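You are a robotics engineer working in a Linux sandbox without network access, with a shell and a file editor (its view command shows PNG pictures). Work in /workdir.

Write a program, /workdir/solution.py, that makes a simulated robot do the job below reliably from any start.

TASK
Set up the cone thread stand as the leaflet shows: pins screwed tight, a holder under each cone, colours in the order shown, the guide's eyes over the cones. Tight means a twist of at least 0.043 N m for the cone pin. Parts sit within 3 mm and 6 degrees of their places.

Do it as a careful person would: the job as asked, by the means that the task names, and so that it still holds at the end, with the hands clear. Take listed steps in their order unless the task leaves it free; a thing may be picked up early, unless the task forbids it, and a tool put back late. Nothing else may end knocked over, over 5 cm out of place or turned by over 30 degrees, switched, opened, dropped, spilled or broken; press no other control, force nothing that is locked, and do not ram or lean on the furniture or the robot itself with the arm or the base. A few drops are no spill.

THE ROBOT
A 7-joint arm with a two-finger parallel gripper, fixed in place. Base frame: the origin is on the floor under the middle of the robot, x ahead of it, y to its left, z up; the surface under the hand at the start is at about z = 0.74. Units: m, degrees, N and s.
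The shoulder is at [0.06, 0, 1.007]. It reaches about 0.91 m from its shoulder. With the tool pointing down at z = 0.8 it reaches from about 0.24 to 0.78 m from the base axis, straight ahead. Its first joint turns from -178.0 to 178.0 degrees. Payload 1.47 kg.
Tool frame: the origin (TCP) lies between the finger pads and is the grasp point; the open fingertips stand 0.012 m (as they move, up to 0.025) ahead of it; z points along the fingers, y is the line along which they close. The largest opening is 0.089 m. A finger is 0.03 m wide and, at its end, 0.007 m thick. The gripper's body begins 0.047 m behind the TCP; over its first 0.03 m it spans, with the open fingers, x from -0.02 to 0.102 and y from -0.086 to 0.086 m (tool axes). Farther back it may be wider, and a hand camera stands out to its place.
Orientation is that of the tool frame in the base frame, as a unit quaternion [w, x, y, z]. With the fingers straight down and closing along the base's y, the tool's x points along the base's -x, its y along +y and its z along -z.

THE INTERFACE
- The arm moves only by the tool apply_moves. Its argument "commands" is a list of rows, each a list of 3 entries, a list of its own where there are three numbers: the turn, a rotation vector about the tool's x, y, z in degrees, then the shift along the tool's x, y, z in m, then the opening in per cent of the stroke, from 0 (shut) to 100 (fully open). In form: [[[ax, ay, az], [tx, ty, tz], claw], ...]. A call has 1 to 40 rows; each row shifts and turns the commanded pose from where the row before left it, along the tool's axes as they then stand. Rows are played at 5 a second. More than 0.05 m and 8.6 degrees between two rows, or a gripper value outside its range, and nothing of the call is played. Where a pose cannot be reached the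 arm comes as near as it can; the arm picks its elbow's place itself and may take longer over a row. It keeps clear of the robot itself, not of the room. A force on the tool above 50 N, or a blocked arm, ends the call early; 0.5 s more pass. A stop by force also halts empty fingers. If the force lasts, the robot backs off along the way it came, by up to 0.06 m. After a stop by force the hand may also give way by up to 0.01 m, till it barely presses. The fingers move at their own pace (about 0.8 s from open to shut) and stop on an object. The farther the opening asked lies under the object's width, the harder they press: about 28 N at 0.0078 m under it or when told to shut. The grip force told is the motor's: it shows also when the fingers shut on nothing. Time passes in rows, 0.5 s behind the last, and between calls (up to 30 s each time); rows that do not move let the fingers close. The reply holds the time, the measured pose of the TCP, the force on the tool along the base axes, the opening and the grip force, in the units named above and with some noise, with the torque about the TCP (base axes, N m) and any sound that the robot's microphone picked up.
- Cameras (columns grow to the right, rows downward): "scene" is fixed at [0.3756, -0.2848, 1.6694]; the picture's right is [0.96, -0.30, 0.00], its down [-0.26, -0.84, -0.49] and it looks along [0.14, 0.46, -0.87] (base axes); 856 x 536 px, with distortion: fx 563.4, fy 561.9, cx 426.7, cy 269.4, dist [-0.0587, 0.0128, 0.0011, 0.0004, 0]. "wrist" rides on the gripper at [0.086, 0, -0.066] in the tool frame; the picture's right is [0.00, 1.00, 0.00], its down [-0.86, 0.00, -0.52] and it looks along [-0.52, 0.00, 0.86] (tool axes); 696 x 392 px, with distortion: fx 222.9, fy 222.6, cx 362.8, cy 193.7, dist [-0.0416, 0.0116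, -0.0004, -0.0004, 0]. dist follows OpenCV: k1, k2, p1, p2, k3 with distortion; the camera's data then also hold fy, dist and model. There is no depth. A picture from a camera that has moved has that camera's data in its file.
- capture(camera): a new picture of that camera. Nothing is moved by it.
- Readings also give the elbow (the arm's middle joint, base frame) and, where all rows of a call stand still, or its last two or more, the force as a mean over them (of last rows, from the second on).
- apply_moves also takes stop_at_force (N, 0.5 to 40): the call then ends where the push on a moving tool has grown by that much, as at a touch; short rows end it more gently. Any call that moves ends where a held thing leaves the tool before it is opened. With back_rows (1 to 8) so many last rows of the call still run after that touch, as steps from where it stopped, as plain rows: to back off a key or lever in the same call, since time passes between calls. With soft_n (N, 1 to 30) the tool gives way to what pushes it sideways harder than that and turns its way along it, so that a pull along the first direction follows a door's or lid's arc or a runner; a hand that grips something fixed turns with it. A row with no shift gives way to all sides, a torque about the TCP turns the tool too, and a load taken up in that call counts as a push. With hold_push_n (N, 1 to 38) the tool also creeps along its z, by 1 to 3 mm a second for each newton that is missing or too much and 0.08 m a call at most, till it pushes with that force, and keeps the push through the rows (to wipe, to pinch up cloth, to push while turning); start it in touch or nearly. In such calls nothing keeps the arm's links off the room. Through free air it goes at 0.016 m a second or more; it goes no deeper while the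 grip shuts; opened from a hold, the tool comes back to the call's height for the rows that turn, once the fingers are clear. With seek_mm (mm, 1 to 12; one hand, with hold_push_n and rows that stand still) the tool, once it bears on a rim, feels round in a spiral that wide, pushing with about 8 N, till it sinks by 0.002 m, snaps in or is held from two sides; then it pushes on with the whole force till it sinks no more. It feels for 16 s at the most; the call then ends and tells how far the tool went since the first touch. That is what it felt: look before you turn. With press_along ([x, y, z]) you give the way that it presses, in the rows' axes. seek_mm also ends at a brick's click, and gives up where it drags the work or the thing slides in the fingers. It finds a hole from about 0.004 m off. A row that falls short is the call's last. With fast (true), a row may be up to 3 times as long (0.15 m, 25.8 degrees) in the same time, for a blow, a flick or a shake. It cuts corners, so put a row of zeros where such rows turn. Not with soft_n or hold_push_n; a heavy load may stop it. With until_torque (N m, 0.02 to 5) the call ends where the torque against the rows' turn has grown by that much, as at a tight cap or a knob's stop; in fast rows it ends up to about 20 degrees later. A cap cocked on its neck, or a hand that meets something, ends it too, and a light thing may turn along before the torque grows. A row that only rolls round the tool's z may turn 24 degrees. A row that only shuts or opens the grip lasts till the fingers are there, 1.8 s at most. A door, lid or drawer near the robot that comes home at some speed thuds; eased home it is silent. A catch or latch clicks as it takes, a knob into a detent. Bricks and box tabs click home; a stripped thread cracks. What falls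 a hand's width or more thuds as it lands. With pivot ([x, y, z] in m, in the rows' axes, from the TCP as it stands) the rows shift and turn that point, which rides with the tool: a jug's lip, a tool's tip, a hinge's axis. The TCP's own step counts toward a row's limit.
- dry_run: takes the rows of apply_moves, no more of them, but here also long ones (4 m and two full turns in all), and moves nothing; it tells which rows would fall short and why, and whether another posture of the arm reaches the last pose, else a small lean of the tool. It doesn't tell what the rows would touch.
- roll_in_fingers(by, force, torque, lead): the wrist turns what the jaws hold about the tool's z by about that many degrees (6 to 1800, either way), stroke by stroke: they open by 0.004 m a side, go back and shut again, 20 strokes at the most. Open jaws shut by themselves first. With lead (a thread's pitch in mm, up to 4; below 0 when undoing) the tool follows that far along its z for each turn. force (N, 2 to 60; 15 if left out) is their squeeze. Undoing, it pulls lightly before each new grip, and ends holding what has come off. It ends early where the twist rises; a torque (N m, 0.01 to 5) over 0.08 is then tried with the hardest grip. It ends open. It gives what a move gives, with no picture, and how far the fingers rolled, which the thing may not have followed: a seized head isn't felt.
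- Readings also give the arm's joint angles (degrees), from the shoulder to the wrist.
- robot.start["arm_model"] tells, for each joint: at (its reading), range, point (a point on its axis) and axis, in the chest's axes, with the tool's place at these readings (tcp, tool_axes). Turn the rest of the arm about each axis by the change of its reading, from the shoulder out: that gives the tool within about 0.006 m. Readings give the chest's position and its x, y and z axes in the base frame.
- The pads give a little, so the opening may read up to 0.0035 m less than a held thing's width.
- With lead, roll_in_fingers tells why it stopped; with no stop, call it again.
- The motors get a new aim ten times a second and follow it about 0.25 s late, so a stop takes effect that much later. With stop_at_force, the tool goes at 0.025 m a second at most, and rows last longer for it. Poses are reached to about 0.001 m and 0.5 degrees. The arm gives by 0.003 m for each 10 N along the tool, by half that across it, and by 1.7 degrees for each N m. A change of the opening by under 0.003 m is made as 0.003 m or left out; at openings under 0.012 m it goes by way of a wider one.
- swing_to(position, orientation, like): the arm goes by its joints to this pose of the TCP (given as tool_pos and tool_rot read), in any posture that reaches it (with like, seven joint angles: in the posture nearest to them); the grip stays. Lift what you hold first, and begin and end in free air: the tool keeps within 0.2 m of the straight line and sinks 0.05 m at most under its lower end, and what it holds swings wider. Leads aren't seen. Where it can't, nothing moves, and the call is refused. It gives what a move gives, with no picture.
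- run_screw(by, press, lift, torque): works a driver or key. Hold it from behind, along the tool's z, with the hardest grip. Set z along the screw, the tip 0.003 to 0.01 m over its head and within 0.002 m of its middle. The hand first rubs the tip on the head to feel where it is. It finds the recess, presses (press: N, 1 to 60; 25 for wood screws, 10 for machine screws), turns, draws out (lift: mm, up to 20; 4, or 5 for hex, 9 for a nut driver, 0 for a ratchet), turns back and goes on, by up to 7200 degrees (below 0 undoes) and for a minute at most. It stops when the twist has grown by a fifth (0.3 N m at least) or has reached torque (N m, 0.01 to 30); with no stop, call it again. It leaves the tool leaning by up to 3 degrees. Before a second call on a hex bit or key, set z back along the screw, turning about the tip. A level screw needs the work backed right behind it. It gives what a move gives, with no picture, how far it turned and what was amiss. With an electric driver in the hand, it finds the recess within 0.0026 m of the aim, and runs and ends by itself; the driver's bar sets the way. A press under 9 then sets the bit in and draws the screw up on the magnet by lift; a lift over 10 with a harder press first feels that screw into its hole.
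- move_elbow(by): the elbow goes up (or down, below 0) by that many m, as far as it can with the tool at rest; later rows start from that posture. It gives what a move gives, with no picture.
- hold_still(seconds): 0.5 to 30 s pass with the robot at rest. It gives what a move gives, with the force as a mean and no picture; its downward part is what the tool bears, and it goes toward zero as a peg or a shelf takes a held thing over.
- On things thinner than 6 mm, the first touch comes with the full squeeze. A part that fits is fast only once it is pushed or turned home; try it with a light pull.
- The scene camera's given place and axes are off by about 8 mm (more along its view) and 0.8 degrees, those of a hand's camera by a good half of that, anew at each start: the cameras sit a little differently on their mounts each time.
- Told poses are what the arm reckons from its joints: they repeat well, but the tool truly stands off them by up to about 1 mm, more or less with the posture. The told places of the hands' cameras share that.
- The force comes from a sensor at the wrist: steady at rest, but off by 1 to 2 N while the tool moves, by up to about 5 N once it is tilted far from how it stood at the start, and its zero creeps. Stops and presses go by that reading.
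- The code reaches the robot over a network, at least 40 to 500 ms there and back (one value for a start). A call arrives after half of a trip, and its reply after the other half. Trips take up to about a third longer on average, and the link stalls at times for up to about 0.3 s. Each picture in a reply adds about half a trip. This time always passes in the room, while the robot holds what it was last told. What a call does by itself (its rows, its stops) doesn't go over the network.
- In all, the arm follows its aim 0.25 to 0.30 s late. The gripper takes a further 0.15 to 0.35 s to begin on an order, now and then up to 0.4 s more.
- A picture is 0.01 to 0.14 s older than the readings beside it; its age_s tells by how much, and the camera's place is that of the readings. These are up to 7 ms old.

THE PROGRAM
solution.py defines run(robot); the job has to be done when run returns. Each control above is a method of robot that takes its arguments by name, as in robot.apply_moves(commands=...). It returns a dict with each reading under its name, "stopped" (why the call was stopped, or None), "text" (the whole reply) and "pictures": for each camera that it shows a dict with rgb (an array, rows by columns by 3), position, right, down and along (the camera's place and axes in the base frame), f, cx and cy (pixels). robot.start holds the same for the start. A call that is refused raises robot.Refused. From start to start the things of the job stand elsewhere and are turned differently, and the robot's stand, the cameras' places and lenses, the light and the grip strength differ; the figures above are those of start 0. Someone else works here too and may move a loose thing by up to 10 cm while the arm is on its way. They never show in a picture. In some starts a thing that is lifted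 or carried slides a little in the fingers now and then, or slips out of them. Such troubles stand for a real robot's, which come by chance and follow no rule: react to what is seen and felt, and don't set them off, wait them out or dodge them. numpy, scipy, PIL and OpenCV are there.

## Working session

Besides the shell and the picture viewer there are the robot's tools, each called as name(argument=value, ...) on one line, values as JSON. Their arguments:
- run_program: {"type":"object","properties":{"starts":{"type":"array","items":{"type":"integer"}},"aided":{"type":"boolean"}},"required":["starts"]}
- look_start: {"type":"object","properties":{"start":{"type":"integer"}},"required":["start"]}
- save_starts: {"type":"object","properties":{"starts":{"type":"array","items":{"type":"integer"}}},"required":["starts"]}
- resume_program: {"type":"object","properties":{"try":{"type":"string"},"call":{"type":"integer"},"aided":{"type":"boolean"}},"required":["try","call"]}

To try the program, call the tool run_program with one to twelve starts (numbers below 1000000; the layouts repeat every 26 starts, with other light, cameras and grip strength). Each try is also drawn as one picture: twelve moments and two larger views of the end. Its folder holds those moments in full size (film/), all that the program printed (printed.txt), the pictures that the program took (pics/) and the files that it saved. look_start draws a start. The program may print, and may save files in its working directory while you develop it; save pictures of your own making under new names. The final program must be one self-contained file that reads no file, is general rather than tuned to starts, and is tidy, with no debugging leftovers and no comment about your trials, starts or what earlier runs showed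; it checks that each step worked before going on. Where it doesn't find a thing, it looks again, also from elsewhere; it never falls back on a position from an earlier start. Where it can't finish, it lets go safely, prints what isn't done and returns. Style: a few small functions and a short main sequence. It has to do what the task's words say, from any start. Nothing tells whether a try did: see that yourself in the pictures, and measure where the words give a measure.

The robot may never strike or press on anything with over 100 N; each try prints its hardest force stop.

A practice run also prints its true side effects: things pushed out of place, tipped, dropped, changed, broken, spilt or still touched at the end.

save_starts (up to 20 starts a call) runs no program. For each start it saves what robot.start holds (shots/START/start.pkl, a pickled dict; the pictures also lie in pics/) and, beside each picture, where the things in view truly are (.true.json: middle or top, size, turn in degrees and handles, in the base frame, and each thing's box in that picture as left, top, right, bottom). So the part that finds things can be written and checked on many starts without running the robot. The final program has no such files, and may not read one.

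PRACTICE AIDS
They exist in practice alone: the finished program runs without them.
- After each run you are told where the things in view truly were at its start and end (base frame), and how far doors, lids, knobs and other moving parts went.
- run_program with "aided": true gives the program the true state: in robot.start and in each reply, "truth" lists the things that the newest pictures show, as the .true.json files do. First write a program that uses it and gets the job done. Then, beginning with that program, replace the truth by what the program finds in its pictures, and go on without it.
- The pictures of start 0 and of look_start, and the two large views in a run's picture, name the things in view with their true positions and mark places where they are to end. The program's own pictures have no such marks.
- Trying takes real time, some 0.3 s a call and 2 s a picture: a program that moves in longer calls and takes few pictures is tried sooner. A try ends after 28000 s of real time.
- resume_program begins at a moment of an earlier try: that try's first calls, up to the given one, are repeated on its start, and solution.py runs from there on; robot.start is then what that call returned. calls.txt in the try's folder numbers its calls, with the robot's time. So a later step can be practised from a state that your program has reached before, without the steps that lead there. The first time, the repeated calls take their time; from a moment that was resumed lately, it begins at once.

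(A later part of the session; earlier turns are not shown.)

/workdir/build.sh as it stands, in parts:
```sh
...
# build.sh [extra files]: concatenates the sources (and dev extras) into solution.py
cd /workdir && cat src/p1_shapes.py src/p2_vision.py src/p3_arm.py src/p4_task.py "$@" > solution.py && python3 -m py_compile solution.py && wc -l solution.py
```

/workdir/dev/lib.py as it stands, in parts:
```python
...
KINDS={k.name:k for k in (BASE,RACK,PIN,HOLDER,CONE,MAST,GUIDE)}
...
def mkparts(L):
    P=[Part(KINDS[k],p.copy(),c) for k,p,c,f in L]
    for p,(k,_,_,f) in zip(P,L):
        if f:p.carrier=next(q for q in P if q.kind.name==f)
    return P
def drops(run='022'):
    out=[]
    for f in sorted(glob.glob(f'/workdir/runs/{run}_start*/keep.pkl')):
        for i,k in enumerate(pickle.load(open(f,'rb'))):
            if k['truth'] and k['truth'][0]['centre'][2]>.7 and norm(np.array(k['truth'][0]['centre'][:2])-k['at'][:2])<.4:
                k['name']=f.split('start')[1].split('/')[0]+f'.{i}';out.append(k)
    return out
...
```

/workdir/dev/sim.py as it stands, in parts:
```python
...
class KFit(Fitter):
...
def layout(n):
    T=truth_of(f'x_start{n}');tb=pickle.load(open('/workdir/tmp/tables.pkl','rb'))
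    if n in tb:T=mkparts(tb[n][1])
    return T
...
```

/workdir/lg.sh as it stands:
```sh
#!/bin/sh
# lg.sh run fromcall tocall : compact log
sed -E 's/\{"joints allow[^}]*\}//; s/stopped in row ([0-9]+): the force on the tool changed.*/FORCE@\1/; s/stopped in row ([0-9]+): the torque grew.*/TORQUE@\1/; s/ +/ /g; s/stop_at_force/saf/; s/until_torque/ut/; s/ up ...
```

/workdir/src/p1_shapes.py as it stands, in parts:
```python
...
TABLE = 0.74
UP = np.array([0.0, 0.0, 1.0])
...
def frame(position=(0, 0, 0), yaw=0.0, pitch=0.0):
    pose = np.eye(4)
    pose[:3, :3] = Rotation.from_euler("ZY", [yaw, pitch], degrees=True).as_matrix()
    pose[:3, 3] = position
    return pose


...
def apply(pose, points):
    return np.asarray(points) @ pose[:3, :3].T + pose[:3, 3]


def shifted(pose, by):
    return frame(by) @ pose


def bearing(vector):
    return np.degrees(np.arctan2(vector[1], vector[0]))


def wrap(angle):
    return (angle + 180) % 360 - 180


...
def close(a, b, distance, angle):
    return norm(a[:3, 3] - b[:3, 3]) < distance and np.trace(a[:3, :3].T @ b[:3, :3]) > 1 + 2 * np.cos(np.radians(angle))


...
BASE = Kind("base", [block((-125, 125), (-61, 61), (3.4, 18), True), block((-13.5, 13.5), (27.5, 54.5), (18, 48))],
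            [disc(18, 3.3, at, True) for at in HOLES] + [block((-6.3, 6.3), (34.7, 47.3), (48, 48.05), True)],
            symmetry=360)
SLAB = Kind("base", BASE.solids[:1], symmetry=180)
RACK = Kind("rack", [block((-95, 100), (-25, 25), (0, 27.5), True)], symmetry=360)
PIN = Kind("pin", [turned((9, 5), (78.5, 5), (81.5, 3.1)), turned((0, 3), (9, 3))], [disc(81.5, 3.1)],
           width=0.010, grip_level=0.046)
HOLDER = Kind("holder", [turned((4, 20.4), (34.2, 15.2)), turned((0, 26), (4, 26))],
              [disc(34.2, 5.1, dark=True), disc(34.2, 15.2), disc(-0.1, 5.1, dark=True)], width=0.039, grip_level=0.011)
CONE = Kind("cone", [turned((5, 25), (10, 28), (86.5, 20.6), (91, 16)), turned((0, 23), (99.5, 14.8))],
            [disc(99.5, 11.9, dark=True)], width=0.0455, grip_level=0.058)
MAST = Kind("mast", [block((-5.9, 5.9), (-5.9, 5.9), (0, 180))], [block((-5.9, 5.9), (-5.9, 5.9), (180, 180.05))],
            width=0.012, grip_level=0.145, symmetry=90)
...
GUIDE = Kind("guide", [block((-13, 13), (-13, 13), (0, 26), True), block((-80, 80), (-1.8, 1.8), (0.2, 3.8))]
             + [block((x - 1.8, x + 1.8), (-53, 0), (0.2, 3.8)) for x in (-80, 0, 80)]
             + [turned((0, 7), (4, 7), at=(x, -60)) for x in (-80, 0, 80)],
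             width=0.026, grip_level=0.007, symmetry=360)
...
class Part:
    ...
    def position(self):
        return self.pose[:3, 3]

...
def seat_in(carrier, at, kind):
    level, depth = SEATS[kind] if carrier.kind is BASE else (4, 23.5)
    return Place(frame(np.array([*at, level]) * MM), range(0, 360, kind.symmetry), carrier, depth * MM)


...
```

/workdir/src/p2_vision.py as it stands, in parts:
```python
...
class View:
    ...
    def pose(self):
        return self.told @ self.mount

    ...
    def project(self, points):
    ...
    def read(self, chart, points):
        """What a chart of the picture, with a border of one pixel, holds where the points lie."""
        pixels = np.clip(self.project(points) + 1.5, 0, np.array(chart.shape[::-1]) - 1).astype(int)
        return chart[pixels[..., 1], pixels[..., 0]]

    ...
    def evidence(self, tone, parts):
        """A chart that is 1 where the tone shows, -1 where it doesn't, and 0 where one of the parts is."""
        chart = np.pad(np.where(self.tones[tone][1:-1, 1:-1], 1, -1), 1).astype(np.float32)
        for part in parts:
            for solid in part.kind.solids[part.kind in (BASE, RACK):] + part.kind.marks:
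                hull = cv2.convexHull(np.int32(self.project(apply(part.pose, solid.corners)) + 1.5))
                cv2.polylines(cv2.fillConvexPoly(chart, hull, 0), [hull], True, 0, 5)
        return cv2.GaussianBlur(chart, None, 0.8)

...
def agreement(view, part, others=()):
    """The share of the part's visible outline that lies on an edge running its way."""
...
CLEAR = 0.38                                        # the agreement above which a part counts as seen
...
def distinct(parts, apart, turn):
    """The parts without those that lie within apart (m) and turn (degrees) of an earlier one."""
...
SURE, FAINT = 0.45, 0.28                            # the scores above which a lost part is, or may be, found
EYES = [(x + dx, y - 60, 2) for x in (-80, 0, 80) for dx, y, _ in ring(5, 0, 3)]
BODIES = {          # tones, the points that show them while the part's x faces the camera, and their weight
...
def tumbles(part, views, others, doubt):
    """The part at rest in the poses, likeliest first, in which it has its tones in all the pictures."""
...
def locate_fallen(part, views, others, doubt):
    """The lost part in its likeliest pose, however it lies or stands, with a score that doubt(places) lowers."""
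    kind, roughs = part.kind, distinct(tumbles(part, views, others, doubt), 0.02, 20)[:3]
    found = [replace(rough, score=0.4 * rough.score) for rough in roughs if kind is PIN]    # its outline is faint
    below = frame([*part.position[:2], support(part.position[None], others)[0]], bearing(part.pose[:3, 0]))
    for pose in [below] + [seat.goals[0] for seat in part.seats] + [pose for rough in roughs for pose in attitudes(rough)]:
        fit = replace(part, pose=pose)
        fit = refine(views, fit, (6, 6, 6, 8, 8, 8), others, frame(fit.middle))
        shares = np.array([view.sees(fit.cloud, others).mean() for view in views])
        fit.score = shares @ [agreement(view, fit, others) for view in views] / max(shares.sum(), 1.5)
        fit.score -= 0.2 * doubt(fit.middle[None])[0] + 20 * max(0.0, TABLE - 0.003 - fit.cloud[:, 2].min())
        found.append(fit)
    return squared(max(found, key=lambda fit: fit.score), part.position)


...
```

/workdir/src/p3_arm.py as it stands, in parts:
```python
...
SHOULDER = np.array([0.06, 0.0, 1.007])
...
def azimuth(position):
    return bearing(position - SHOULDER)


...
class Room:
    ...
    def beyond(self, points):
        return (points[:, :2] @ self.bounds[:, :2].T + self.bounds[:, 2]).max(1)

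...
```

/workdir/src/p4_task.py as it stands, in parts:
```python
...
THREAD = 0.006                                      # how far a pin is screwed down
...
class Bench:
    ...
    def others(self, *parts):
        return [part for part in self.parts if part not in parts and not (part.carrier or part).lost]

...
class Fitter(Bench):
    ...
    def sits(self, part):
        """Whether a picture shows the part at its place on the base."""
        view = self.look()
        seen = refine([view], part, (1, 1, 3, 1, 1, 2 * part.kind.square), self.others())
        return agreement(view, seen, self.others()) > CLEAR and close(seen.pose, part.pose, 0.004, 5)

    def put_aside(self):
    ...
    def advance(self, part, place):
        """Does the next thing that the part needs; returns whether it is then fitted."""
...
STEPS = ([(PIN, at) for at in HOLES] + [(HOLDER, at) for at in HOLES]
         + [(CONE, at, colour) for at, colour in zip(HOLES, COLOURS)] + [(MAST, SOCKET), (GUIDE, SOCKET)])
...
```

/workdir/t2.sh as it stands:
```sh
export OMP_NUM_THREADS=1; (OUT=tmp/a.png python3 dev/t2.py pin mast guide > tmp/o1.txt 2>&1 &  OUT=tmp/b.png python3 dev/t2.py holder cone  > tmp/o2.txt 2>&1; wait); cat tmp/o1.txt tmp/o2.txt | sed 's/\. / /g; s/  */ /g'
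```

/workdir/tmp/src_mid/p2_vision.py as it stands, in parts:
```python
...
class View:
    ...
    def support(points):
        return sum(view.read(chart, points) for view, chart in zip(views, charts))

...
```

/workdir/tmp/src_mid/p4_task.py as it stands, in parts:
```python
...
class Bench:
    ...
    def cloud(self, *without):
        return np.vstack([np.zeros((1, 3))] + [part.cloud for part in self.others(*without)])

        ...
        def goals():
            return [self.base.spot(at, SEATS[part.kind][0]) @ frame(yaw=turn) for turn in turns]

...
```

```bash
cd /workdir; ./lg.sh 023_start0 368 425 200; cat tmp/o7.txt
```

```text
 752.1 #368 . 3 {'saf': 4} [597.4 74.5 925.8] h60.7 t0.4 F [ 0.6 0.5 -0.9] M-0.020 w45.5 g28 J3 10 J7 -50 
 753.3 #369 . 33 {'saf': 4} [598.4 74.6 843.7] h60.8 t0.4 F [0.3 0.4 0.3] M-0.010 w45.5 g28 J3 10 J7 -50 FORCE@31
 760.0 #369 -> 1.3
 760.0 #369 let_go
 760.0 #370 . 1 [597.6 74.8 843.9] h60.8 t0.2 F [0.6 0.9 0.4] M-0.010 w73.3 g0 J3 10 J7 -50 
 761.5 #371 . 4 [598. 74.4 898.7] h60.9 t0.3 F [0.7 0.6 0.1] M-0.010 w73.3 g0 J3 10 J7 -51 
 762.9 #371 sits orangecone[598.6 75. 762. ] y61.0 LOST
 762.9 #372 -> True 0.9 orangecone[598. 75.1 763.4] y61.0 LOST
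 762.9 #372 fit mast (0, 41)
 762.9 #372 next_leg mast[649.5 374. 744. ] y0.0 place[657.2 156.1 758. ]
 762.9 #372 -> ['grip(turn0 t15 o40 s0 c1.8)', 'place[657.2 156.1 758. ]'] cpu0.0
 762.9 #372 take mast[649.5 374. 744. ] y0.0 grip(turn0 t15 o40 s0 c1.8)
 762.9 #372 reach_round mast[649.5 374. 744. ] y0.0 grip(turn0 t15 o40 s0 c1.8)
 762.9 #373 . 13 [645.3 374.5 973.1] h0.1 t14.8 F [-0.1 0.4 0.5] M-0.030 w40.3 g0 J3 4 J7 40 
 766.5 #374 review .
 766.5 #374 -> [] cpu0.7
 766.5 #374 confirm rack[579.5 374. 740. ] y0.0
 766.5 #374 -> rack[579.9 373.9 740. ] y0.0 0.85
 766.5 #375 . 3 [646.4 373.4 967.2] h0.2 t14.8 F [-0.3 0.7 0.8] M-0.050 w40.3 g0 J3 4 J7 40 
 768.7 #376 . 4 {'saf': 8} [645.3 374.7 917.4] h-0.4 t15.3 F [0.3 1.1 0.6] M-0.060 w40.0 g0 J3 3 J7 42 
 771.7 #377 . 1 [645.3 374.9 917.5] h-0.4 t15.3 F [0. 0.8 0.8] M-0.040 w12.1 g28 J3 3 J7 42 
 773.4 #378 . 5 [645.5 374.5 947.3] h-0.4 t15.3 F [ 0. 1.2 -0.3] M-0.060 w12.1 g28 J3 3 J7 41 
 775.0 #378 set_down place[657.2 156.1 758. ]
 775.0 #378 aim place[657.2 156.1 758. ]
 775.0 #379 . 14 [653.3 156.2 978.9] h1.2 t15.2 F [ 0. 0.7 -0.2] M-0.040 w12.1 g28 J3 2 J7 18 
 779.0 #380 check_load
 779.0 #380 -> load moved [-1.1 -1. 0. ] lean 0.2 y1.0 [0.88, 0.94, 0.5, 0.95, 0.9, 0.49, 0.92, 0.9, 0.42, 0.95] [([0.657, 0.157, 0.895], [0.805, 0.985], 0)] est mid [656.6 155.5 895.4]
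 779.0 #380 confirm base[616.2 155.3 740. ] y-89.0
 779.0 #380 -> base[616.6 155.4 740. ] y-88.4 0.71
 779.0 #380 -> [657.6 156.5 758. ] h-178.4 t180.0 cpu1.1
 779.0 #380 seat [654.1 157.4 931.5] h1.6 t15.3 place[657.6 156.5 758. ]
 779.0 #380 lower [654.1 157.4 931.5] h1.6 t15.3 0.048
 779.0 #381 . 4 [654.2 157.2 978.9] h1.6 t15.6 F [ 0. 0.9 -0.5] M-0.050 w12.1 g28 J3 2 J7 17 
 781.1 #382 . 3 {'saf': 4} [654.3 157.3 976.7] h1.6 t15.2 F [ 0.1 0.9 -0.4] M-0.050 w12.1 g28 J3 2 J7 17 
 782.3 #383 . 20 {'saf': 4} [654.2 157.4 959.5] h1.6 t15.2 F [-0.8 0.7 -1.2] M-0.050 w12.1 g28 J3 2 J7 18 FORCE@8
 784.6 #383 -> 28.0
 784.6 #384 . 5 {'seek_mm': 2} [652.8 156.6 931. ] h0.5 t16.3 F [1. 1.2 7.5] M-0.050 w12.1 g28 J3 1 J7 20 {'the tool went since the first touch': [-0.0017, -0.001, -0.0004]}
 803.8 #384 let_go
 803.8 #385 . 1 [652.8 156.7 931. ] h0.5 t16.3 F [0.2 0.6 0.6] M-0.040 w40.0 g0 J3 1 J7 20 
 805.7 #386 . 4 [651.9 155.7 978.9] h1.4 t15.2 F [ 0.1 1.1 -0.1] M-0.060 w40.0 g0 J3 2 J7 17 
 807.1 #386 sits mast[657.6 156.5 758. ] y1.6 LOST
 807.1 #387 -> False 0.94 mast[656.7 156.1 754. ] y-0.3 up1 LOST
 807.1 #387 search mast[657.6 156.5 758. ] y1.6 LOST
 807.1 #387 scan mast[657.6 156.5 758. ] y1.6 LOST [657.6 156.5 848. ]
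 807.1 #388 . 21 [ 657.6 156.8 1010.2] h-120.1 t0.1 F [ 0.3 0.7 -0.4] M-0.020 w88.7 g0 J3 -14 J7 131 
 812.3 #390 . 16 [ 657.2 156.6 1010.3] h-30.3 t0.3 F [ 0.5 0.5 -0.1] M-0.020 w88.7 g0 J3 -1 J7 45 
 816.4 #392 . 16 [ 657.4 156.9 1010.4] h59.5 t-0.3 F [ 0.1 0.8 -0.1] M-0.020 w88.7 g0 J3 13 J7 -41 
 820.4 #394 . 16 [ 657.6 156.7 1009.8] h149.8 t0.0 F [-0.2 0.1 0.1] M-0.010 w88.7 g0 J3 27 J7 -128 
 824.5 #395 review . .
 824.5 #395 -> [] cpu4.0
 824.5 #395 -> mast[656.8 156.4 758.1] y-93.0 LOST score 0.78 mid [656.8 156.4 848.1] [([0.657, 0.158, 0.848], 0)] cpu7.1
 824.5 #395 -> mast[657.6 156.5 758. ] y-88.4 base
 824.5 #395 fit guide (0, 41)
 824.5 #395 next_leg guide[609.6 550.2 740. ] y-80.8 place[657.6 156.5 918. ]
 824.5 #395 -> ['grip(turn90 t30 o54 s0 c3.5)', 'place[657.6 156.5 918. ]'] cpu0.1
 824.5 #395 take guide[609.6 550.2 740. ] y-80.8 grip(turn90 t30 o54 s0 c3.5)
 824.5 #395 reach_round guide[609.6 550.2 740. ] y-80.8 grip(turn90 t30 o54 s0 c3.5)
 824.5 #396 . 25 [602.3 549.2 831.2] h9.2 t29.9 F [-0.4 0.8 0.4] M-0.080 w54.0 g0 J3 -15 J7 52 
 837.9 #397 review .
 837.9 #397 -> [] cpu0.5
 837.9 #397 confirm guide[609.6 550.2 740. ] y-80.8
 837.9 #397 -> guide[608.7 549.7 740. ] y-80.9 0.5
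 837.9 #398 . 3 [600.6 548.7 826.8] h9.2 t30.1 F [-0.5 1.4 0.6] M-0.120 w54.0 g0 J3 -15 J7 52 
 839.8 #399 . 4 {'saf': 8} [601.6 548.1 776.1] h8.7 t30.0 F [-0.2 1.2 0.4] M-0.100 w54.0 g0 J3 -15 J7 54 
 842.9 #400 confirm guide[608.7 549.7 740. ] y-80.9 2
 842.9 #400 -> guide[609.3 549.5 740. ] y-81.3 0.53
 842.9 #401 . 1 [601.6 548.1 776.2] h8.7 t30.0 F [-0.4 1.3 0.2] M-0.110 w25.9 g28 J3 -15 J7 54 
 844.6 #402 . 5 [601.1 548. 806.2] h8.7 t30.0 F [-0.4 1.2 0.5] M-0.110 w25.9 g28 J3 -15 J7 53 
 846.2 #402 set_down place[657.6 156.5 918. ]
 846.2 #402 aim place[657.6 156.5 918. ]
 846.2 #403 . 26 [650.5 156.6 991.9] h1.8 t30.3 F [-0.1 1.4 0.6] M-0.120 w25.9 g28 J3 -29 J7 20 
 854.9 #404 check_load
 854.9 #404 -> load moved [ 0.1 -1.5 0. ] lean 0.4 y1.5 [0.61, 0.56, 0.57, 0.4, 0.6, 0.54, 0.61, 0.56, 0.53, 0.59] [([0.633, 0.156, 0.969], [0.955, 0.982], 0)] est mid [658.5 155.3 968.7]
 854.9 #404 confirm base[616.6 155.4 740. ] y-88.4
 854.9 #404 -> base[616. 155.4 740. ] y-88.8 0.57
 854.9 #404 -> [657. 156.2 918. ] h91.2 t180.0 cpu3.7
 854.9 #404 seat [649.2 157.5 954.2] h1.2 t30.0 place[657. 156.2 918. ]
 854.9 #404 lower [649.2 157.5 954.2] h1.2 t30.0 0.038
 854.9 #405 . 4 [650. 157.4 992.7] h0.9 t29.8 F [-0.3 1.2 0.2] M-0.100 w25.9 g28 J3 -29 J7 21 
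 857.4 #406 . 3 {'saf': 4} [648.8 157.6 989.7] h1.4 t29.9 F [-0.4 0.9 0.2] M-0.080 w25.9 g28 J3 -29 J7 20 
 858.6 #407 . 17 {'saf': 4} [649.7 158.4 954.2] h1.3 t30.0 F [-0.5 1.3 1.2] M-0.120 w25.9 g28 J3 -28 J7 20 FORCE@15
 862.2 #407 -> -0.0
 862.2 #407 let_go
 862.2 #408 . 1 [649.6 158.5 954.2] h1.3 t30.0 F [-0.2 1.2 0.4] M-0.100 w54.0 g0 J3 -28 J7 20 
 863.6 #409 . 4 [ 649.1 158.5 1008.9] h1.3 t30.0 F [-0.2 1.2 0.3] M-0.100 w54.0 g0 J3 -28 J7 21 
 865.1 #409 sits guide[657. 156.2 918. ] y-88.8 LOST
 865.1 #410 -> False 0.45 guide[653.8 156.4 913. ] y-88.3 up1 LOST
 865.1 #410 search guide[657. 156.2 918. ] y-88.8 LOST
 865.1 #410 scan guide[657. 156.2 918. ] y-88.8 LOST [657. 156.2 931. ]
 865.1 #411 . 21 [657.6 155.8 985.4] h-120.5 t0.1 F [ 0.3 0.7 -0.2] M-0.010 w88.7 g0 J3 -40 J7 123 
 870.9 #412 . move_ 0 {'by': 0.1} [657.7 155.7 985.4] h-120.7 t0.1 F [0.3 0.4 0. ] M-0.010 w88.7 g0 J3 -30 J7 126 {'out of reach, approached as far as the arm can': 'row 1'}
 871.9 #414 . 16 [656.7 156.6 985.4] h-30.2 t0.2 F [0.2 1. 0.1] M-0.020 w88.7 g0 J3 -14 J7 41 
 876.0 #416 . 16 [656.6 156.3 985.4] h59.6 t-0.3 F [ 0.2 0.5 -0.2] M-0.010 w88.7 g0 J3 0 J7 -45 
 880.1 #418 . 16 [657.2 156.1 984.8] h149.9 t-0.1 F [0.1 0.5 0.2] M-0.010 w88.7 g0 J3 15 J7 -131 
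 884.2 #419 review . .
 884.2 #419 -> [] cpu3.1
 884.2 #419 -> guide[656.9 156.6 918.9] y-88.9 LOST score 0.57 mid [656.9 156.6 931.9] [([0.631, 0.157, 0.93], 1)] cpu6.2
 884.2 #419 -> guide[657. 156.2 918. ] y-88.8 base
 884.2 #419 withdraw
 884.2 #420 . 4 [ 657. 156.2 1040.8] h149.9 t-0.1 F [0.2 0.7 0.2] M-0.020 w88.7 g0 J3 16 J7 -131 
mast
  false
  [(1.33, '8.1'), (1.14, '17.0'), (1.13, '12.0'), (1.1, '17.3'), (1.05, '11.5'), (1.0, '16.4'), (0.99, '16.0'), (0.98, '8.2'), (0.98, '11.2'), (0.96, '11.4')]
  
 true
  ('11.0', 99, [(0.99, 60), (0.99, 60), (0.98, 60)])
  ('12.3', 0, [(1.21, 96), (1.2, 95), (1.2, 99)])
  ('14.3', 90, [(1.39, 2), (1.39, 2), (1.39, 1)])
  ('16.6', 90, [(1.55, 5), (1.54, 4), (1.54, 5)])
  ('17.1', 90, [(1.44, 5), (1.43, 8), (1.43, 8)])
  ('8.4', 0, [(1.19, 164), (1.17, 158), (1.13, 168)])
holder
  false
  [(0.65, '11.2'), (0.57, '16.6'), (0.53, '14.3'), (0.49, '17.1'), (0.46, '11.3'), (0.45, '12.3'), (0.43, '14.4'), (0.38, '8.2'), (0.38, '12.0'), (0.37, '16.3')]
  
 true
  ('12.2', 0, [(0.38, 252), (0.36, 243), (0.34, 303)])
  ('14.0', 106, [(0.28, 254), (0.27, 6)])
  ('14.5', 108, [(0.9, 2), (0.44, 24), (0.38, 42)])
  ('16.5', 0, [(1.09, 16)])
  ('17.3', 27, [(1.12, 1)])
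  ('8.0', 0, [(1.1, 3)])
cone
  false
  [(0.49, '14.1'), (0.42, '14.0'), (0.29, '17.3'), (0.29, '12.2'), (0.28, '17.4'), (0.24, '12.3'), (0.2, '16.5'), (0.17, '12.1'), (0.12, '8.0'), (0.11, '16.6')]
  
 true
  ('11.3', 0, [(0.99, 2)])
  ('11.4', 95, [(1.6, 4)])
  ('12.4', 95, [(1.68, 7)])
  ('17.0', 95, [(1.41, 8)])
  ('8.2', 0, [(0.96, 2), (0.84, 36)])
pin
  false
  [(1.54, '14.3'), (0.88, '14.4'), (0.85, '14.5'), (0.64, '11.5'), (0.53, '17.4'), (0.53, '11.3'), (0.49, '17.3'), (0.4, '16.4'), (0.4, '12.3'), (0.39, '16.6')]
  
 true
  ('11.2', 90, [(1.17, 2), (0.57, 22), (0.55, 216)])
  ('12.1', 90, [(1.82, 1)])
  ('14.1', 90, [(1.71, 3)])
  ('16.0', 90, [(1.47, 3)])
  ('16.3', 90, [(1.79, 1)])
  ('17.2', 90, [(1.82, 0)])
  ('8.1', 90, [(1.53, 3)])
guide
  false
  [(1.01, '8.0'), (0.96, '16.3'), (0.85, '16.6'), (0.84, '16.5'), (0.82, '11.2'), (0.79, '8.2'), (0.77, '12.1'), (0.74, '8.1'), (0.74, '12.4'), (0.73, '14.5')]
  
 true
  ('11.5', 90, [(1.22, 26), (1.14, 24), (0.94, 26)])
  ('12.0', 8, [(1.53, 25), (1.5, 27), (1.13, 33)])
  ('14.4', 17, [(1.13, 25), (1.01, 24), (0.99, 25)])
  ('16.4', 0, [(1.8, 27), (1.59, 28), (1.39, 30)])
  ('17.4', 7, [(0.83, 56), (0.8, 22), (0.79, 56)])
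  ('8.3', 0, [(1.05, 30), (0.84, 32), (0.83, 47)])
```

View /workdir/runs/023_start0/film.png

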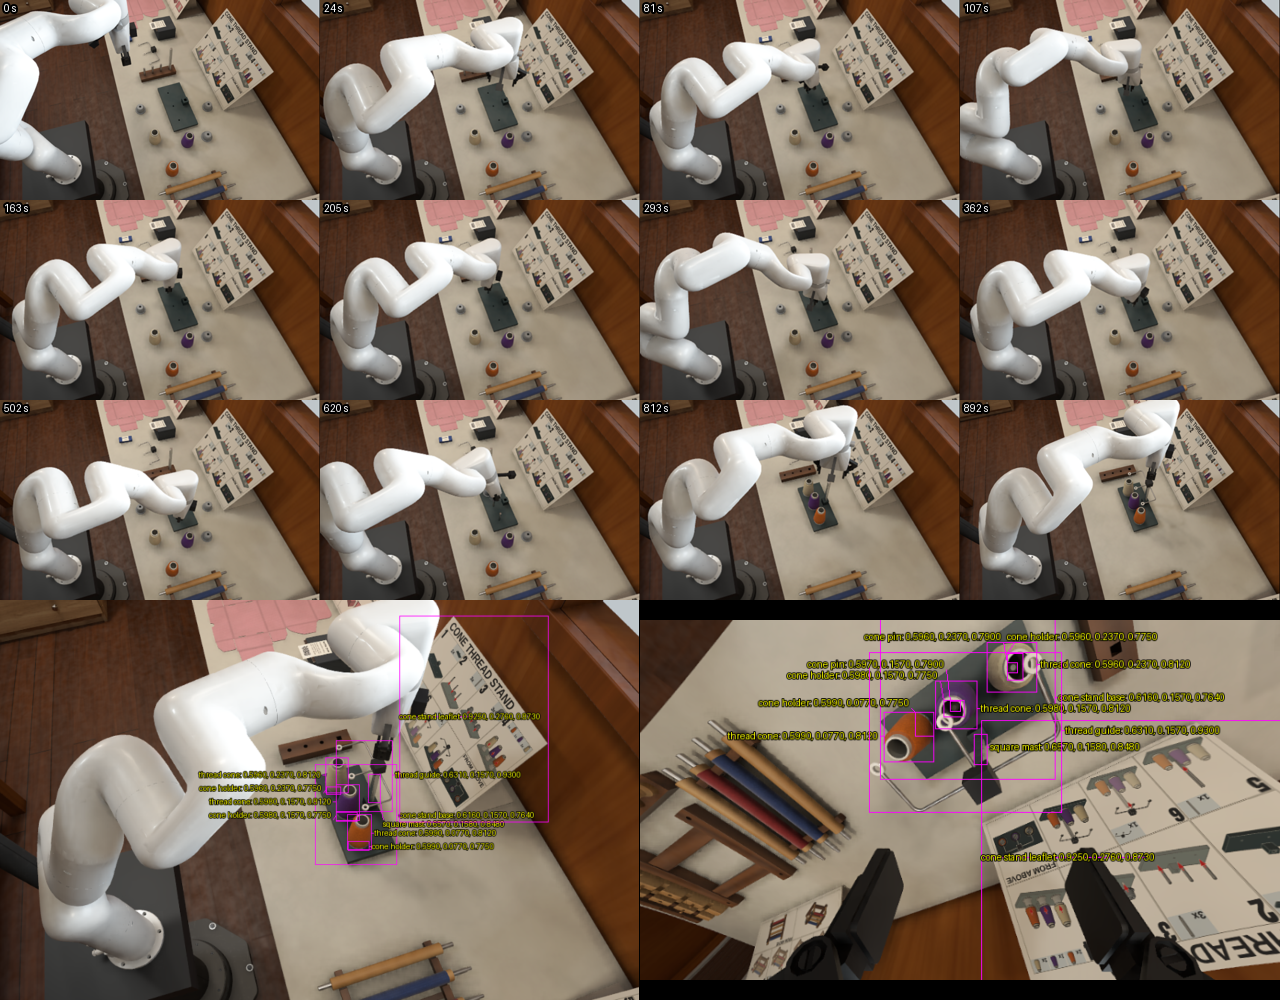

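```bash
cd /workdir && python3 - <<'EOF'
p='src/p4_task.py';s=open(p).read()
s=s.replace('''        return agreement(view, seen, self.others()) > CLEAR and close(seen.pose, part.pose, 0.004, 5)
''','''        down = seen.position[2] - part.position[2] < 0.003
        return down and close(seen.pose, part.pose, 0.008, 5) and agreement(view, seen, self.others()) > CLEAR
''')
open(p,'w').write(s)
EOF
cat dev/t3.py; python3 dev/t3.py odd,edge 11.0 16.6 8.1; grep -E "sits|-> (True|False)|seek_mm|load moved" runs/023_start0/log.txt | grep -v "  sits" | sed -E 's/ +/ /g' | cut -c1-200
```

```text
exec(open('/workdir/dev/lib.py').read())
rows=[]
for k in drops():
    if k['name'] in sys.argv[2:]:
        c=np.array(k['truth'][0]['centre']);P=mkparts(k['parts']);r=[]
        for v in views_of(k)[:4:int(os.environ.get('S',2))]:
            r.append(draw(v,[],2,crop=(c,60)))
            for tone in sys.argv[1].split(','):
                w=View.__new__(View);w.__dict__.update(v.__dict__);w.rgb=np.repeat((v.evidence(tone,P)[1:-1,1:-1,None]+1)*.6,3,2);r.append(draw(w,[],2,crop=(c,60)))
        rows.append(np.hstack(r))
cv2.imwrite('tmp/a.png',np.vstack(rows))
 75.8 #29 -> load moved [-1.3 -1.6 -0. ] lean 0.2 y1.2 [0.71, 0.68, 0.7, 0.72, 0.69, 0.3, 0.67, 0.31, 0.24, 0.67] [([0.594, 0.235, 0.816], [0.776, 0.857], 0)] est mid [593.2 233. 816.2]
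 244.7 #116 -> load moved [-0.3 -0.7 0. ] lean 0.2 y0.1 [0.73, 0.63, 0.74, 0.66, 0.64, 0.44, 0.68, 0.34, 0.39, 0.57] [([0.597, 0.157, 0.815], [0.775, 0.856], 0)] est mid [596.2 155.3 815.3]
 414.5 #202 -> load moved [-0.1 -1.3 0. ] lean 0.3 y1.2 [0.76, 0.77, 0.32, 0.76, 0.61, 0.29, 0.61, 0.24, 0.25, 0.68] [([0.6, 0.075, 0.816], [0.776, 0.857], 0)] est mid [599.4 73.8 816.6]
 584.8 #289 -> load moved [ 0.4 -0.2 0. ] lean 0.3 y0.4 [0.85, 0.82, 0.84, 0.83, 0.82, 0.82, 0.84, 0.29, 0.26, 0.19] [([0.596, 0.238, 0.865], [0.848, 0.883], 1)] est mid [596. 236.6 865.7]
 598.1 #295 -> True 0.65 holder[595.6 235.7 758.8] y46.0 up1 LOST
 617.5 #304 -> load moved [ 0.4 -1.2 -0. ] lean 0.3 y1.2 [0.83, 0.81, 0.82, 0.82, 0.82, 0.82, 0.82, 0.31, 0.29, 0.27] [([0.598, 0.155, 0.865], [0.847, 0.882], 0)] est mid [597.2 153.4 864.6]
 623.3 #308 . apply 5 {'seek_mm': 2} [592.3 156.4 796.3] h1.1 t15.2 F [-0.4 0.4 0.8] M-0.030 w38.0 g28 J3 -4 J7 24 stopped in row 5: it sank and bears again, or is held from two sides; the commanded p
 632.8 #311 -> True 0.75 holder[596.8 155.4 760.6] y1.0 up1 LOST
 651.2 #320 -> load moved [ 0.5 -0.5 0. ] lean 0.4 y0.7 [0.84, 0.85, 0.86, 0.85, 0.32, 0.42, 0.3, 0.33, 0.29, 0.12] [([0.599, 0.076, 0.866], [0.848, 0.883], 0)] est mid [598. 73.8 865.7]
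 656.8 #324 . apply 5 {'seek_mm': 2} [598. 75.1 794. ] h45.9 t0.7 F [ 0.4 -0.2 0.5] M-0.020 w38.0 g27 J3 4 J7 -36 stopped in row 5: it sank and bears again, or is held from two sides; the commanded po
 669.8 #327 -> True 0.7 holder[599. 75.8 759.3] y46.1 up0 LOST
 687.7 #336 -> load moved [ 0.3 -1. 1.3] lean 0.2 y1.0 [0.45, 0.71, 0.72, 0.56, 0.28, 0.36, 0.37, 0.23, 0.32, 0.23] [([0.596, 0.236, 0.899], [0.848, 0.949], 0)] est mid [595.6 234.7 899.7]
 700.6 #342 -> True 0.87 creamcone[595.9 235.7 763.4] y46.0 up0 LOST
 718.3 #351 -> load moved [-0.1 -1.4 1.3] lean 0.3 y0.6 [0.42, 0.58, 0.71, 0.71, 0.33, 0.4, 0.39, 0.38, 0.37, 0.21] [([0.597, 0.156, 0.898], [0.848, 0.948], 0)] est mid [597. 153.8 898.7]
 731.4 #357 -> True 0.89 purplecone[597.6 155.2 762.9] y61.0 up0 LOST
 749.9 #366 -> load moved [0.8 0.9 1.5] lean 0.1 y0.3 [0.43, 0.74, 0.75, 0.59, 0.23, 0.4, 0.29, 0.34, 0.34, 0.25] [([0.6, 0.078, 0.899], [0.849, 0.95], 0)] est mid [599.9 76.1 900.6]
 762.9 #372 -> True 0.9 orangecone[598. 75.1 763.4] y61.0 up0 LOST
 779.0 #380 -> load moved [-1.1 -1. 0. ] lean 0.2 y1.0 [0.88, 0.94, 0.5, 0.95, 0.9, 0.49, 0.92, 0.9, 0.42, 0.95] [([0.657, 0.157, 0.895], [0.805, 0.985], 0)] est mid [656.6 155.5 895.4]
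 784.6 #384 . apply 5 {'seek_mm': 2} [652.8 156.6 931. ] h0.5 t16.3 F [1. 1.2 7.5] M-0.050 w12.1 g28 J3 1 J7 20 {'the tool went since the first touch': [-0.0017, -0.001, -0.0004]}
 807.1 #387 -> False 0.94 mast[656.7 156.1 754. ] y-0.3 up1 LOST
 854.9 #404 -> load moved [ 0.1 -1.5 0. ] lean 0.4 y1.5 [0.61, 0.56, 0.57, 0.4, 0.6, 0.54, 0.61, 0.56, 0.53, 0.59] [([0.633, 0.156, 0.969], [0.955, 0.982], 0)] est mid [658.5 155.3 968.7]
 865.1 #410 -> False 0.45 guide[653.8 156.4 913. ] y-88.3 up1 LOST
```

View /workdir/tmp/a.png

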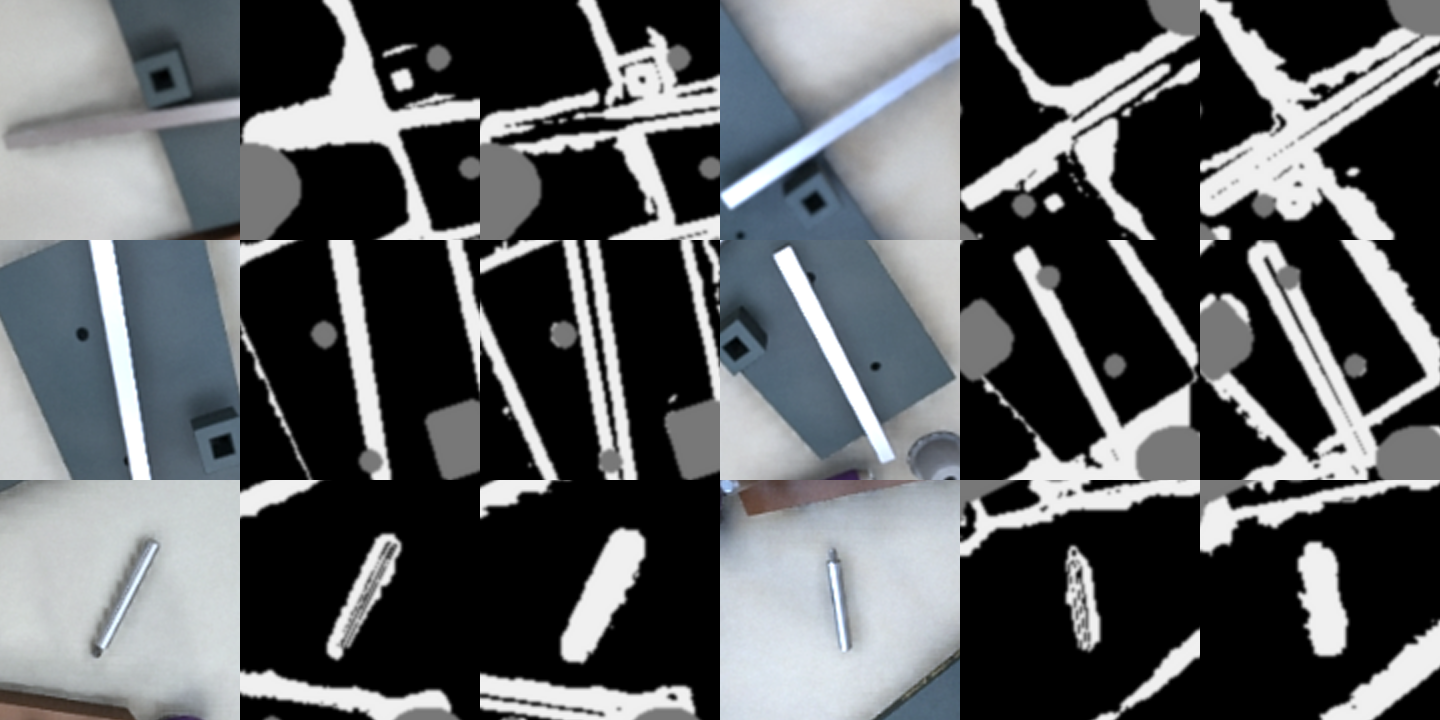

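```bash
cd /workdir && python3 - <<'EOF'
p='src/p4_task.py';s=open(p).read()
s=s.replace("part.position[2] < 0.003\n","part.position[2] < 0.0035\n")
open(p,'w').write(s)
p='src/p2_vision.py';s=open(p).read()
s=s.replace('''            for solid in part.kind.solids[part.kind in (BASE, RACK):] + part.kind.marks:
                hull = cv2.convexHull(np.int32(self.project(apply(part.pose, solid.corners)) + 1.5))
                cv2.polylines(cv2.fillConvexPoly(chart, hull, 0), [hull], True, 0, 5)
''','''            for solid in part.kind.solids + part.kind.marks:
                hull = cv2.convexHull(np.int32(self.project(apply(part.pose, solid.corners)) + 1.5))
                cv2.polylines(chart, [hull], True, 0, 5)
                if solid not in SLAB.solids + RACK.solids:
                    cv2.fillConvexPoly(chart, hull, 0)
''')
s=s.replace('''EYES = [''','''LEAST = {PIN: 0.7, MAST: 1.1, HOLDER: 0.2, CONE: 0.6, GUIDE: 0.6}       # tone scores worth a closer look
EYES = [''')
s=s.replace('''    kind, roughs = part.kind, distinct(tumbles(part, views, others, doubt), 0.02, 20)[:3]
''','''    kind, roughs = part.kind, [rough for rough in tumbles(part, views, others, doubt) if rough.score > LEAST[part.kind]]
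    roughs = distinct(roughs, 0.02, 20 if kind is GUIDE else 180)[:3]
''')
open(p,'w').write(s)
for p in ('dev/t2.py','dev/t7.py','dev/t6.py'):
    s=open(p).read()
    s=s.replace("P=mkparts(k['parts']);","P=dropparts(k);")
    open(p,'w').write(s)
open('dev/lib.py','a').write('''
def dropparts(k):
    P=mkparts(k['parts'])
    if k['name'].startswith('11.'):P=[p for p in P if not(p.kind is CONE and norm(p.position[:2]-[.44,.51])<.06)]
    return P
''')
EOF
python3 - <<'EOF'
exec(open('/workdir/dev/lib.py').read())
k=[k for k in drops() if k['name']=='11.0'][0]
print([(p.kind.name,p.position) for p in mkparts(k['parts']) if p.kind is CONE])
EOF
cat > dev/sim2.py <<'EOF'
# kinematic stand-in: recovery from random drops
import sys;A2=sys.argv[1:];sys.argv=sys.argv[:1]
exec(open('/workdir/dev/sim.py').read().split("if __name__")[0])
def state(n,i):
    f=KFit(layout(n));f.notes=['']
    for kind,at,*col in STEPS[:i]:
        p=next(p for p in f.parts if p.kind is kind and p.colour==''.join(col) and p.carrier is not f.base)
        p.carrier=f.base;p.pose=shifted(seat_in(f.base,at,kind).goals[0],-UP*THREAD*(kind is PIN))
    kind,at,*col=STEPS[i]
    return f,next(p for p in f.parts if p.kind is kind and p.colour==''.join(col) and p.carrier is not f.base),seat_in(f.base,at,kind)
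def drop(f,p,place,rng,lean):
    room=f.room(p);tree=KDTree(room.cloud[room.cloud[:,2]>TABLE+.03,:2])
    for _ in range(500):
        c=p.position+rng.random()*(place.goals[0][:3,3]-p.position)+rng.normal(0,.05,3);R=frame((0,0,0),rng.random()*360,lean)
        pts=apply(R,p.kind.cloud);sh=np.r_[c[:2]-pts.mean(0)[:2],0];su=support(pts+sh,room.parts)
        if np.ptp(su)>0 or tree.query((pts+sh)[:,:2])[0].min()<.006 or room.beyond(pts+sh).max()>.03:continue
        sh[2]=su[0]-pts[:,2].min();p.pose=frame(sh)@R;p.carrier=None;return True
if __name__=='__main__':
  for a in A2:
    kn,lean,cnt=a.split(':');kind=KINDS[kn];res=[]
    for j in range(int(cnt)):
        rng=np.random.default_rng(j);n=int(rng.integers(26));i=int(rng.choice([i for i,s in enumerate(STEPS) if s[0] is kind]))
        f,p,place=state(n,i)
        if not drop(f,p,place,rng,float(lean)):continue
        t=time.time();m=p.middle;on=p.cloud[:,2].min()>TABLE+.01;rel=wrap(bearing(p.pose[:3,2])-azimuth(m))
        try:
            for _ in range(5):
                if p.carrier is f.base:break
                f.advance(p,place)
            else:f.notes.append('LOOP')
        except Trouble as e:f.notes.append('FAIL '+str(e)[:22])
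        print(a,j,f'L{n}.{i} r{norm((m-SHOULDER)[:2]):.2f} rel{rel:.0f}',' on'*int(on),*f.notes,f'gap {f.worst[0]*1e3:.0f} reach {f.reach[0]*1e3:.0f} cpu {time.time()-t:.0f}',flush=True)
EOF
export OMP_NUM_THREADS=1; timeout 550 python3 dev/sim2.py pin:90:14 mast:90:12 > tmp/o1.txt 2>&1 & timeout 550 python3 dev/sim2.py cone:95:14 holder:106:12 > tmp/o2.txt 2>&1; wait; cat tmp/o1.txt tmp/o2.txt | cut -c1-200
```

```text
[('cone', array([0.608, 0.372, 0.74 ])), ('cone', array([0.398, 0.156, 0.74 ])), ('cone', array([0.447, 0.528, 0.74 ]))]
Traceback (most recent call last):
  File "/workdir/dev/sim2.py", line 3, in <module>
    exec(open('/workdir/dev/sim.py').read().split("if __name__")[0])
    ~~~~^^^^^^^^^^^^^^^^^^^^^^^^^^^^^^^^^^^^^^^^^^^^^^^^^^^^^^^^^^^^
  File "<string>", line 3
    exec(open('/workdir/dev/t1.py').read().split("
                                                 ^
SyntaxError: unterminated string literal (detected at line 3)
Traceback (most recent call last):
  File "/workdir/dev/sim2.py", line 3, in <module>
    exec(open('/workdir/dev/sim.py').read().split("if __name__")[0])
    ~~~~^^^^^^^^^^^^^^^^^^^^^^^^^^^^^^^^^^^^^^^^^^^^^^^^^^^^^^^^^^^^
  File "<string>", line 3
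    exec(open('/workdir/dev/t1.py').read().split("
                                                 ^
SyntaxError: unterminated string literal (detected at line 3)
```

```bash
cd /workdir && sed -i "s|^exec(open('/workdir/dev/sim.py').*|exec(open('/workdir/dev/sim.py').read().rsplit('if __na'+'me',1)[0])|" dev/sim2.py
export OMP_NUM_THREADS=1; timeout 550 python3 dev/sim2.py pin:90:14 mast:90:12 > tmp/o1.txt 2>&1 & timeout 550 python3 dev/sim2.py cone:95:14 holder:106:12 > tmp/o2.txt 2>&1; wait; cat tmp/o1.txt tmp/o2.txt | cut -c1-200
```

```text
pin:90:14 0 L22.1 r0.49 rel15   FAIL there is no way to tak gap 1000 reach 1000 cpu 0
pin:90:14 1 L12.1 r0.53 rel122   P30:12/6 gap 21 reach 182 cpu 1
pin:90:14 2 L21.0 r0.60 rel-175   P45n:16/7 gap 26 reach 182 cpu 1
pin:90:14 3 L21.0 r0.63 rel116   P30n:19/6 gap 21 reach 136 cpu 1
pin:90:14 4 L18.2 r0.73 rel102   P-15:12/7 gap 20 reach 6 cpu 1
pin:90:14 5 L17.2 r0.57 rel169   P45:9/8 gap 24 reach 54 cpu 1
pin:90:14 6 L11.1 r0.45 rel40   FAIL there is no way to tak gap 1000 reach 1000 cpu 0
pin:90:14 7 L24.1 r0.42 rel-112   P30n:20/8 gap 23 reach 140 cpu 2
pin:90:14 8 L18.0 r0.50 rel99   FAIL there is no way to tak gap 1000 reach 1000 cpu 0
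pin:90:14 9 L10.2 r0.52 rel146  on  P-30:8/9 gap 25 reach 122 cpu 1
pin:90:14 10 L20.2 r0.57 rel-28  on  P-15:6/12>table-15 P45:9/7 gap 20 reach 15 cpu 8
pin:90:14 11 L3.0 r0.67 rel-63  on  P:4/12>table-0 P-15:8/5 gap 23 reach 15 cpu 7
pin:90:14 12 L15.0 r0.69 rel15  on  P15:3/5>table15 P-30:7/6 gap 24 reach 60 cpu 6
pin:90:14 13 L23.2 r0.53 rel-51   FAIL there is no way to tak gap 1000 reach 1000 cpu 0
mast:90:12 0 L22.9 r0.62 rel-125   FAIL there is no way to tak gap 1000 reach 1000 cpu 0
mast:90:12 1 L12.9 r0.54 rel127   FAIL there is no way to tak gap 1000 reach 1000 cpu 0
mast:90:12 2 L21.9 r0.67 rel-50   FAIL there is no way to tak gap 1000 reach 1000 cpu 0
mast:90:12 3 L21.9 r0.73 rel162   FAIL there is no way to tak gap 1000 reach 1000 cpu 0
mast:90:12 4 L18.9 r0.68 rel145   M-15:8/16 gap 24 reach 35 cpu 3
mast:90:12 5 L17.9 r0.56 rel169   M30:9/8 gap 23 reach 123 cpu 1
mast:90:12 6 L11.9 r0.37 rel-101   M-30n:15/8 gap 24 reach 45 cpu 1
mast:90:12 7 L24.9 r0.55 rel169   M30:12/16 gap 25 reach 131 cpu 2
mast:90:12 8 L18.9 r0.72 rel58   M30:5/15>table30 M-15:6/16 gap 22 reach 22 cpu 8
mast:90:12 9 L10.9 r0.72 rel67   FAIL there is no way to tak gap 1000 reach 1000 cpu 0
mast:90:12 10 L20.9 r0.61 rel-125   FAIL there is no way to tak gap 1000 reach 1000 cpu 0
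mast:90:12 11 L3.9 r0.74 rel-139   Mn:12/8>table0 M-30:7/8 gap 20 reach 19 cpu 5
cone:95:14 0 L22.7 r0.66 rel-52   C15:2/6>table15 C-30:7/4>table65 C:1/12 gap 21 reach 35 cpu 6
cone:95:14 1 L12.7 r0.41 rel165   C:2/5>table0 C:1/3>table0 C45:10/4>table-50 C:1/12 gap 21 reach 60 cpu 7
cone:95:14 2 L21.6 r0.64 rel-167   C-30:8/4>table65 C:1/12 gap 27 reach -1000 cpu 4
cone:95:14 3 L21.6 r0.61 rel149   C-30:9/6>table65 C:1/12 gap 20 reach 104 cpu 4
cone:95:14 4 L18.8 r0.55 rel-47   C-30:7/4>table65 C:1/12 gap 30 reach 35 cpu 3
cone:95:14 5 L17.8 r0.44 rel-70   FAIL there is no way to tak gap 1000 reach 1000 cpu 1
cone:95:14 6 L11.7 r0.41 rel-75   C-30:7/5>table65 C:1/12 gap 20 reach 86 cpu 5
cone:95:14 7 L24.7 r0.64 rel86   C45:12/5>table-50 C:1/12 gap 27 reach 23 cpu 4
cone:95:14 8 L18.6 r0.61 rel-39   C:1/3>table-0 C:1/0>table-0 C:1/0>table-0 C:1/0>table-0 C:1/0>table-0 LOOP gap 30 reach 82 cpu 10
cone:95:14 9 L10.8 r0.78 rel-117   FAIL there is no way to tak gap 1000 reach 1000 cpu 0
cone:95:14 10 L20.8 r0.64 rel36   C:2/5>table0 C:1/0>table-0 C:1/0>table-0 C:1/0>table-0 C:1/0>table-0 LOOP gap 20 reach 45 cpu 9
cone:95:14 11 L3.6 r0.54 rel6   C-30:10/4>table65 C:1/12 gap 30 reach 15 cpu 3
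cone:95:14 12 L15.6 r0.67 rel125   FAIL there is no way to tak gap 1000 reach 1000 cpu 1
cone:95:14 13 L23.8 r0.43 rel-53   C:2/8>table0 C45:9/4>table-50 C:1/12 gap 22 reach 119 cpu 8
holder:106:12 0 L22.4 r0.51 rel-30   H-15:3/5>table-15 H:1/0>table0 H:1/0>table0 H:1/0>table0 H:1/0>table0 LOOP gap 22 reach 174 cpu 11
holder:106:12 1 L12.4 r0.57 rel-92   H:2/5>table0 H:2/3>table-0 H:2/8>table-0 H:2/3>table-0 H:2/3>table-0 LOOP gap 20 reach 83 cpu 11
holder:106:12 2 L21.3 r0.44 rel-164   FAIL there is no way to tak gap 1000 reach 1000 cpu 0
holder:106:12 3 L21.3 r0.49 rel125   H:5/9>table-0 H:2/0>table-0 H:2/0>table-0 H:2/0>table-0 H:2/0>table-0 LOOP gap 22 reach 179 cpu 13
holder:106:12 4 L18.5 r0.60 rel-45   FAIL there is no way to tak gap 1000 reach 1000 cpu 0
holder:106:12 5 L17.5 r0.43 rel-86   H:2/5>table-0 H:1/0>table0 H:1/0>table0 H:1/0>table0 H:1/0>table0 LOOP gap 25 reach 170 cpu 11
holder:106:12 6 L11.4 r0.59 rel-33   H30:4/3>table30 H30:3/0>table30 H30:3/0>table30 H30:3/0>table30 H30:3/0>table30 LOOP gap 20 reach 182 cpu 8
holder:106:12 7 L24.4 r0.53 rel87   H:6/11>table0 H:1/0>table0 H:1/0>table0 H:1/0>table0 H:1/0>table0 LOOP gap 20 reach 82 cpu 11
holder:106:12 8 L18.3 r0.50 rel-62   FAIL there is no way to tak gap 1000 reach 1000 cpu 0
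holder:106:12 9 L10.5 r0.51 rel92   H:2/3>table0 H:1/0>table0 H:1/0>table0 H:1/0>table0 H:1/0>table0 LOOP gap 30 reach 177 cpu 11
holder:106:12 10 L20.5 r0.56 rel16  on  H-15:8/9>table-15 H:3/5>table0 H:2/0>table0 H:2/0>table0 H:2/0>table0 LOOP gap 22 reach 76 cpu 8
holder:106:12 11 L3.3 r0.50 rel114   FAIL there is no way to tak gap 1000 reach 1000 cpu 0
```

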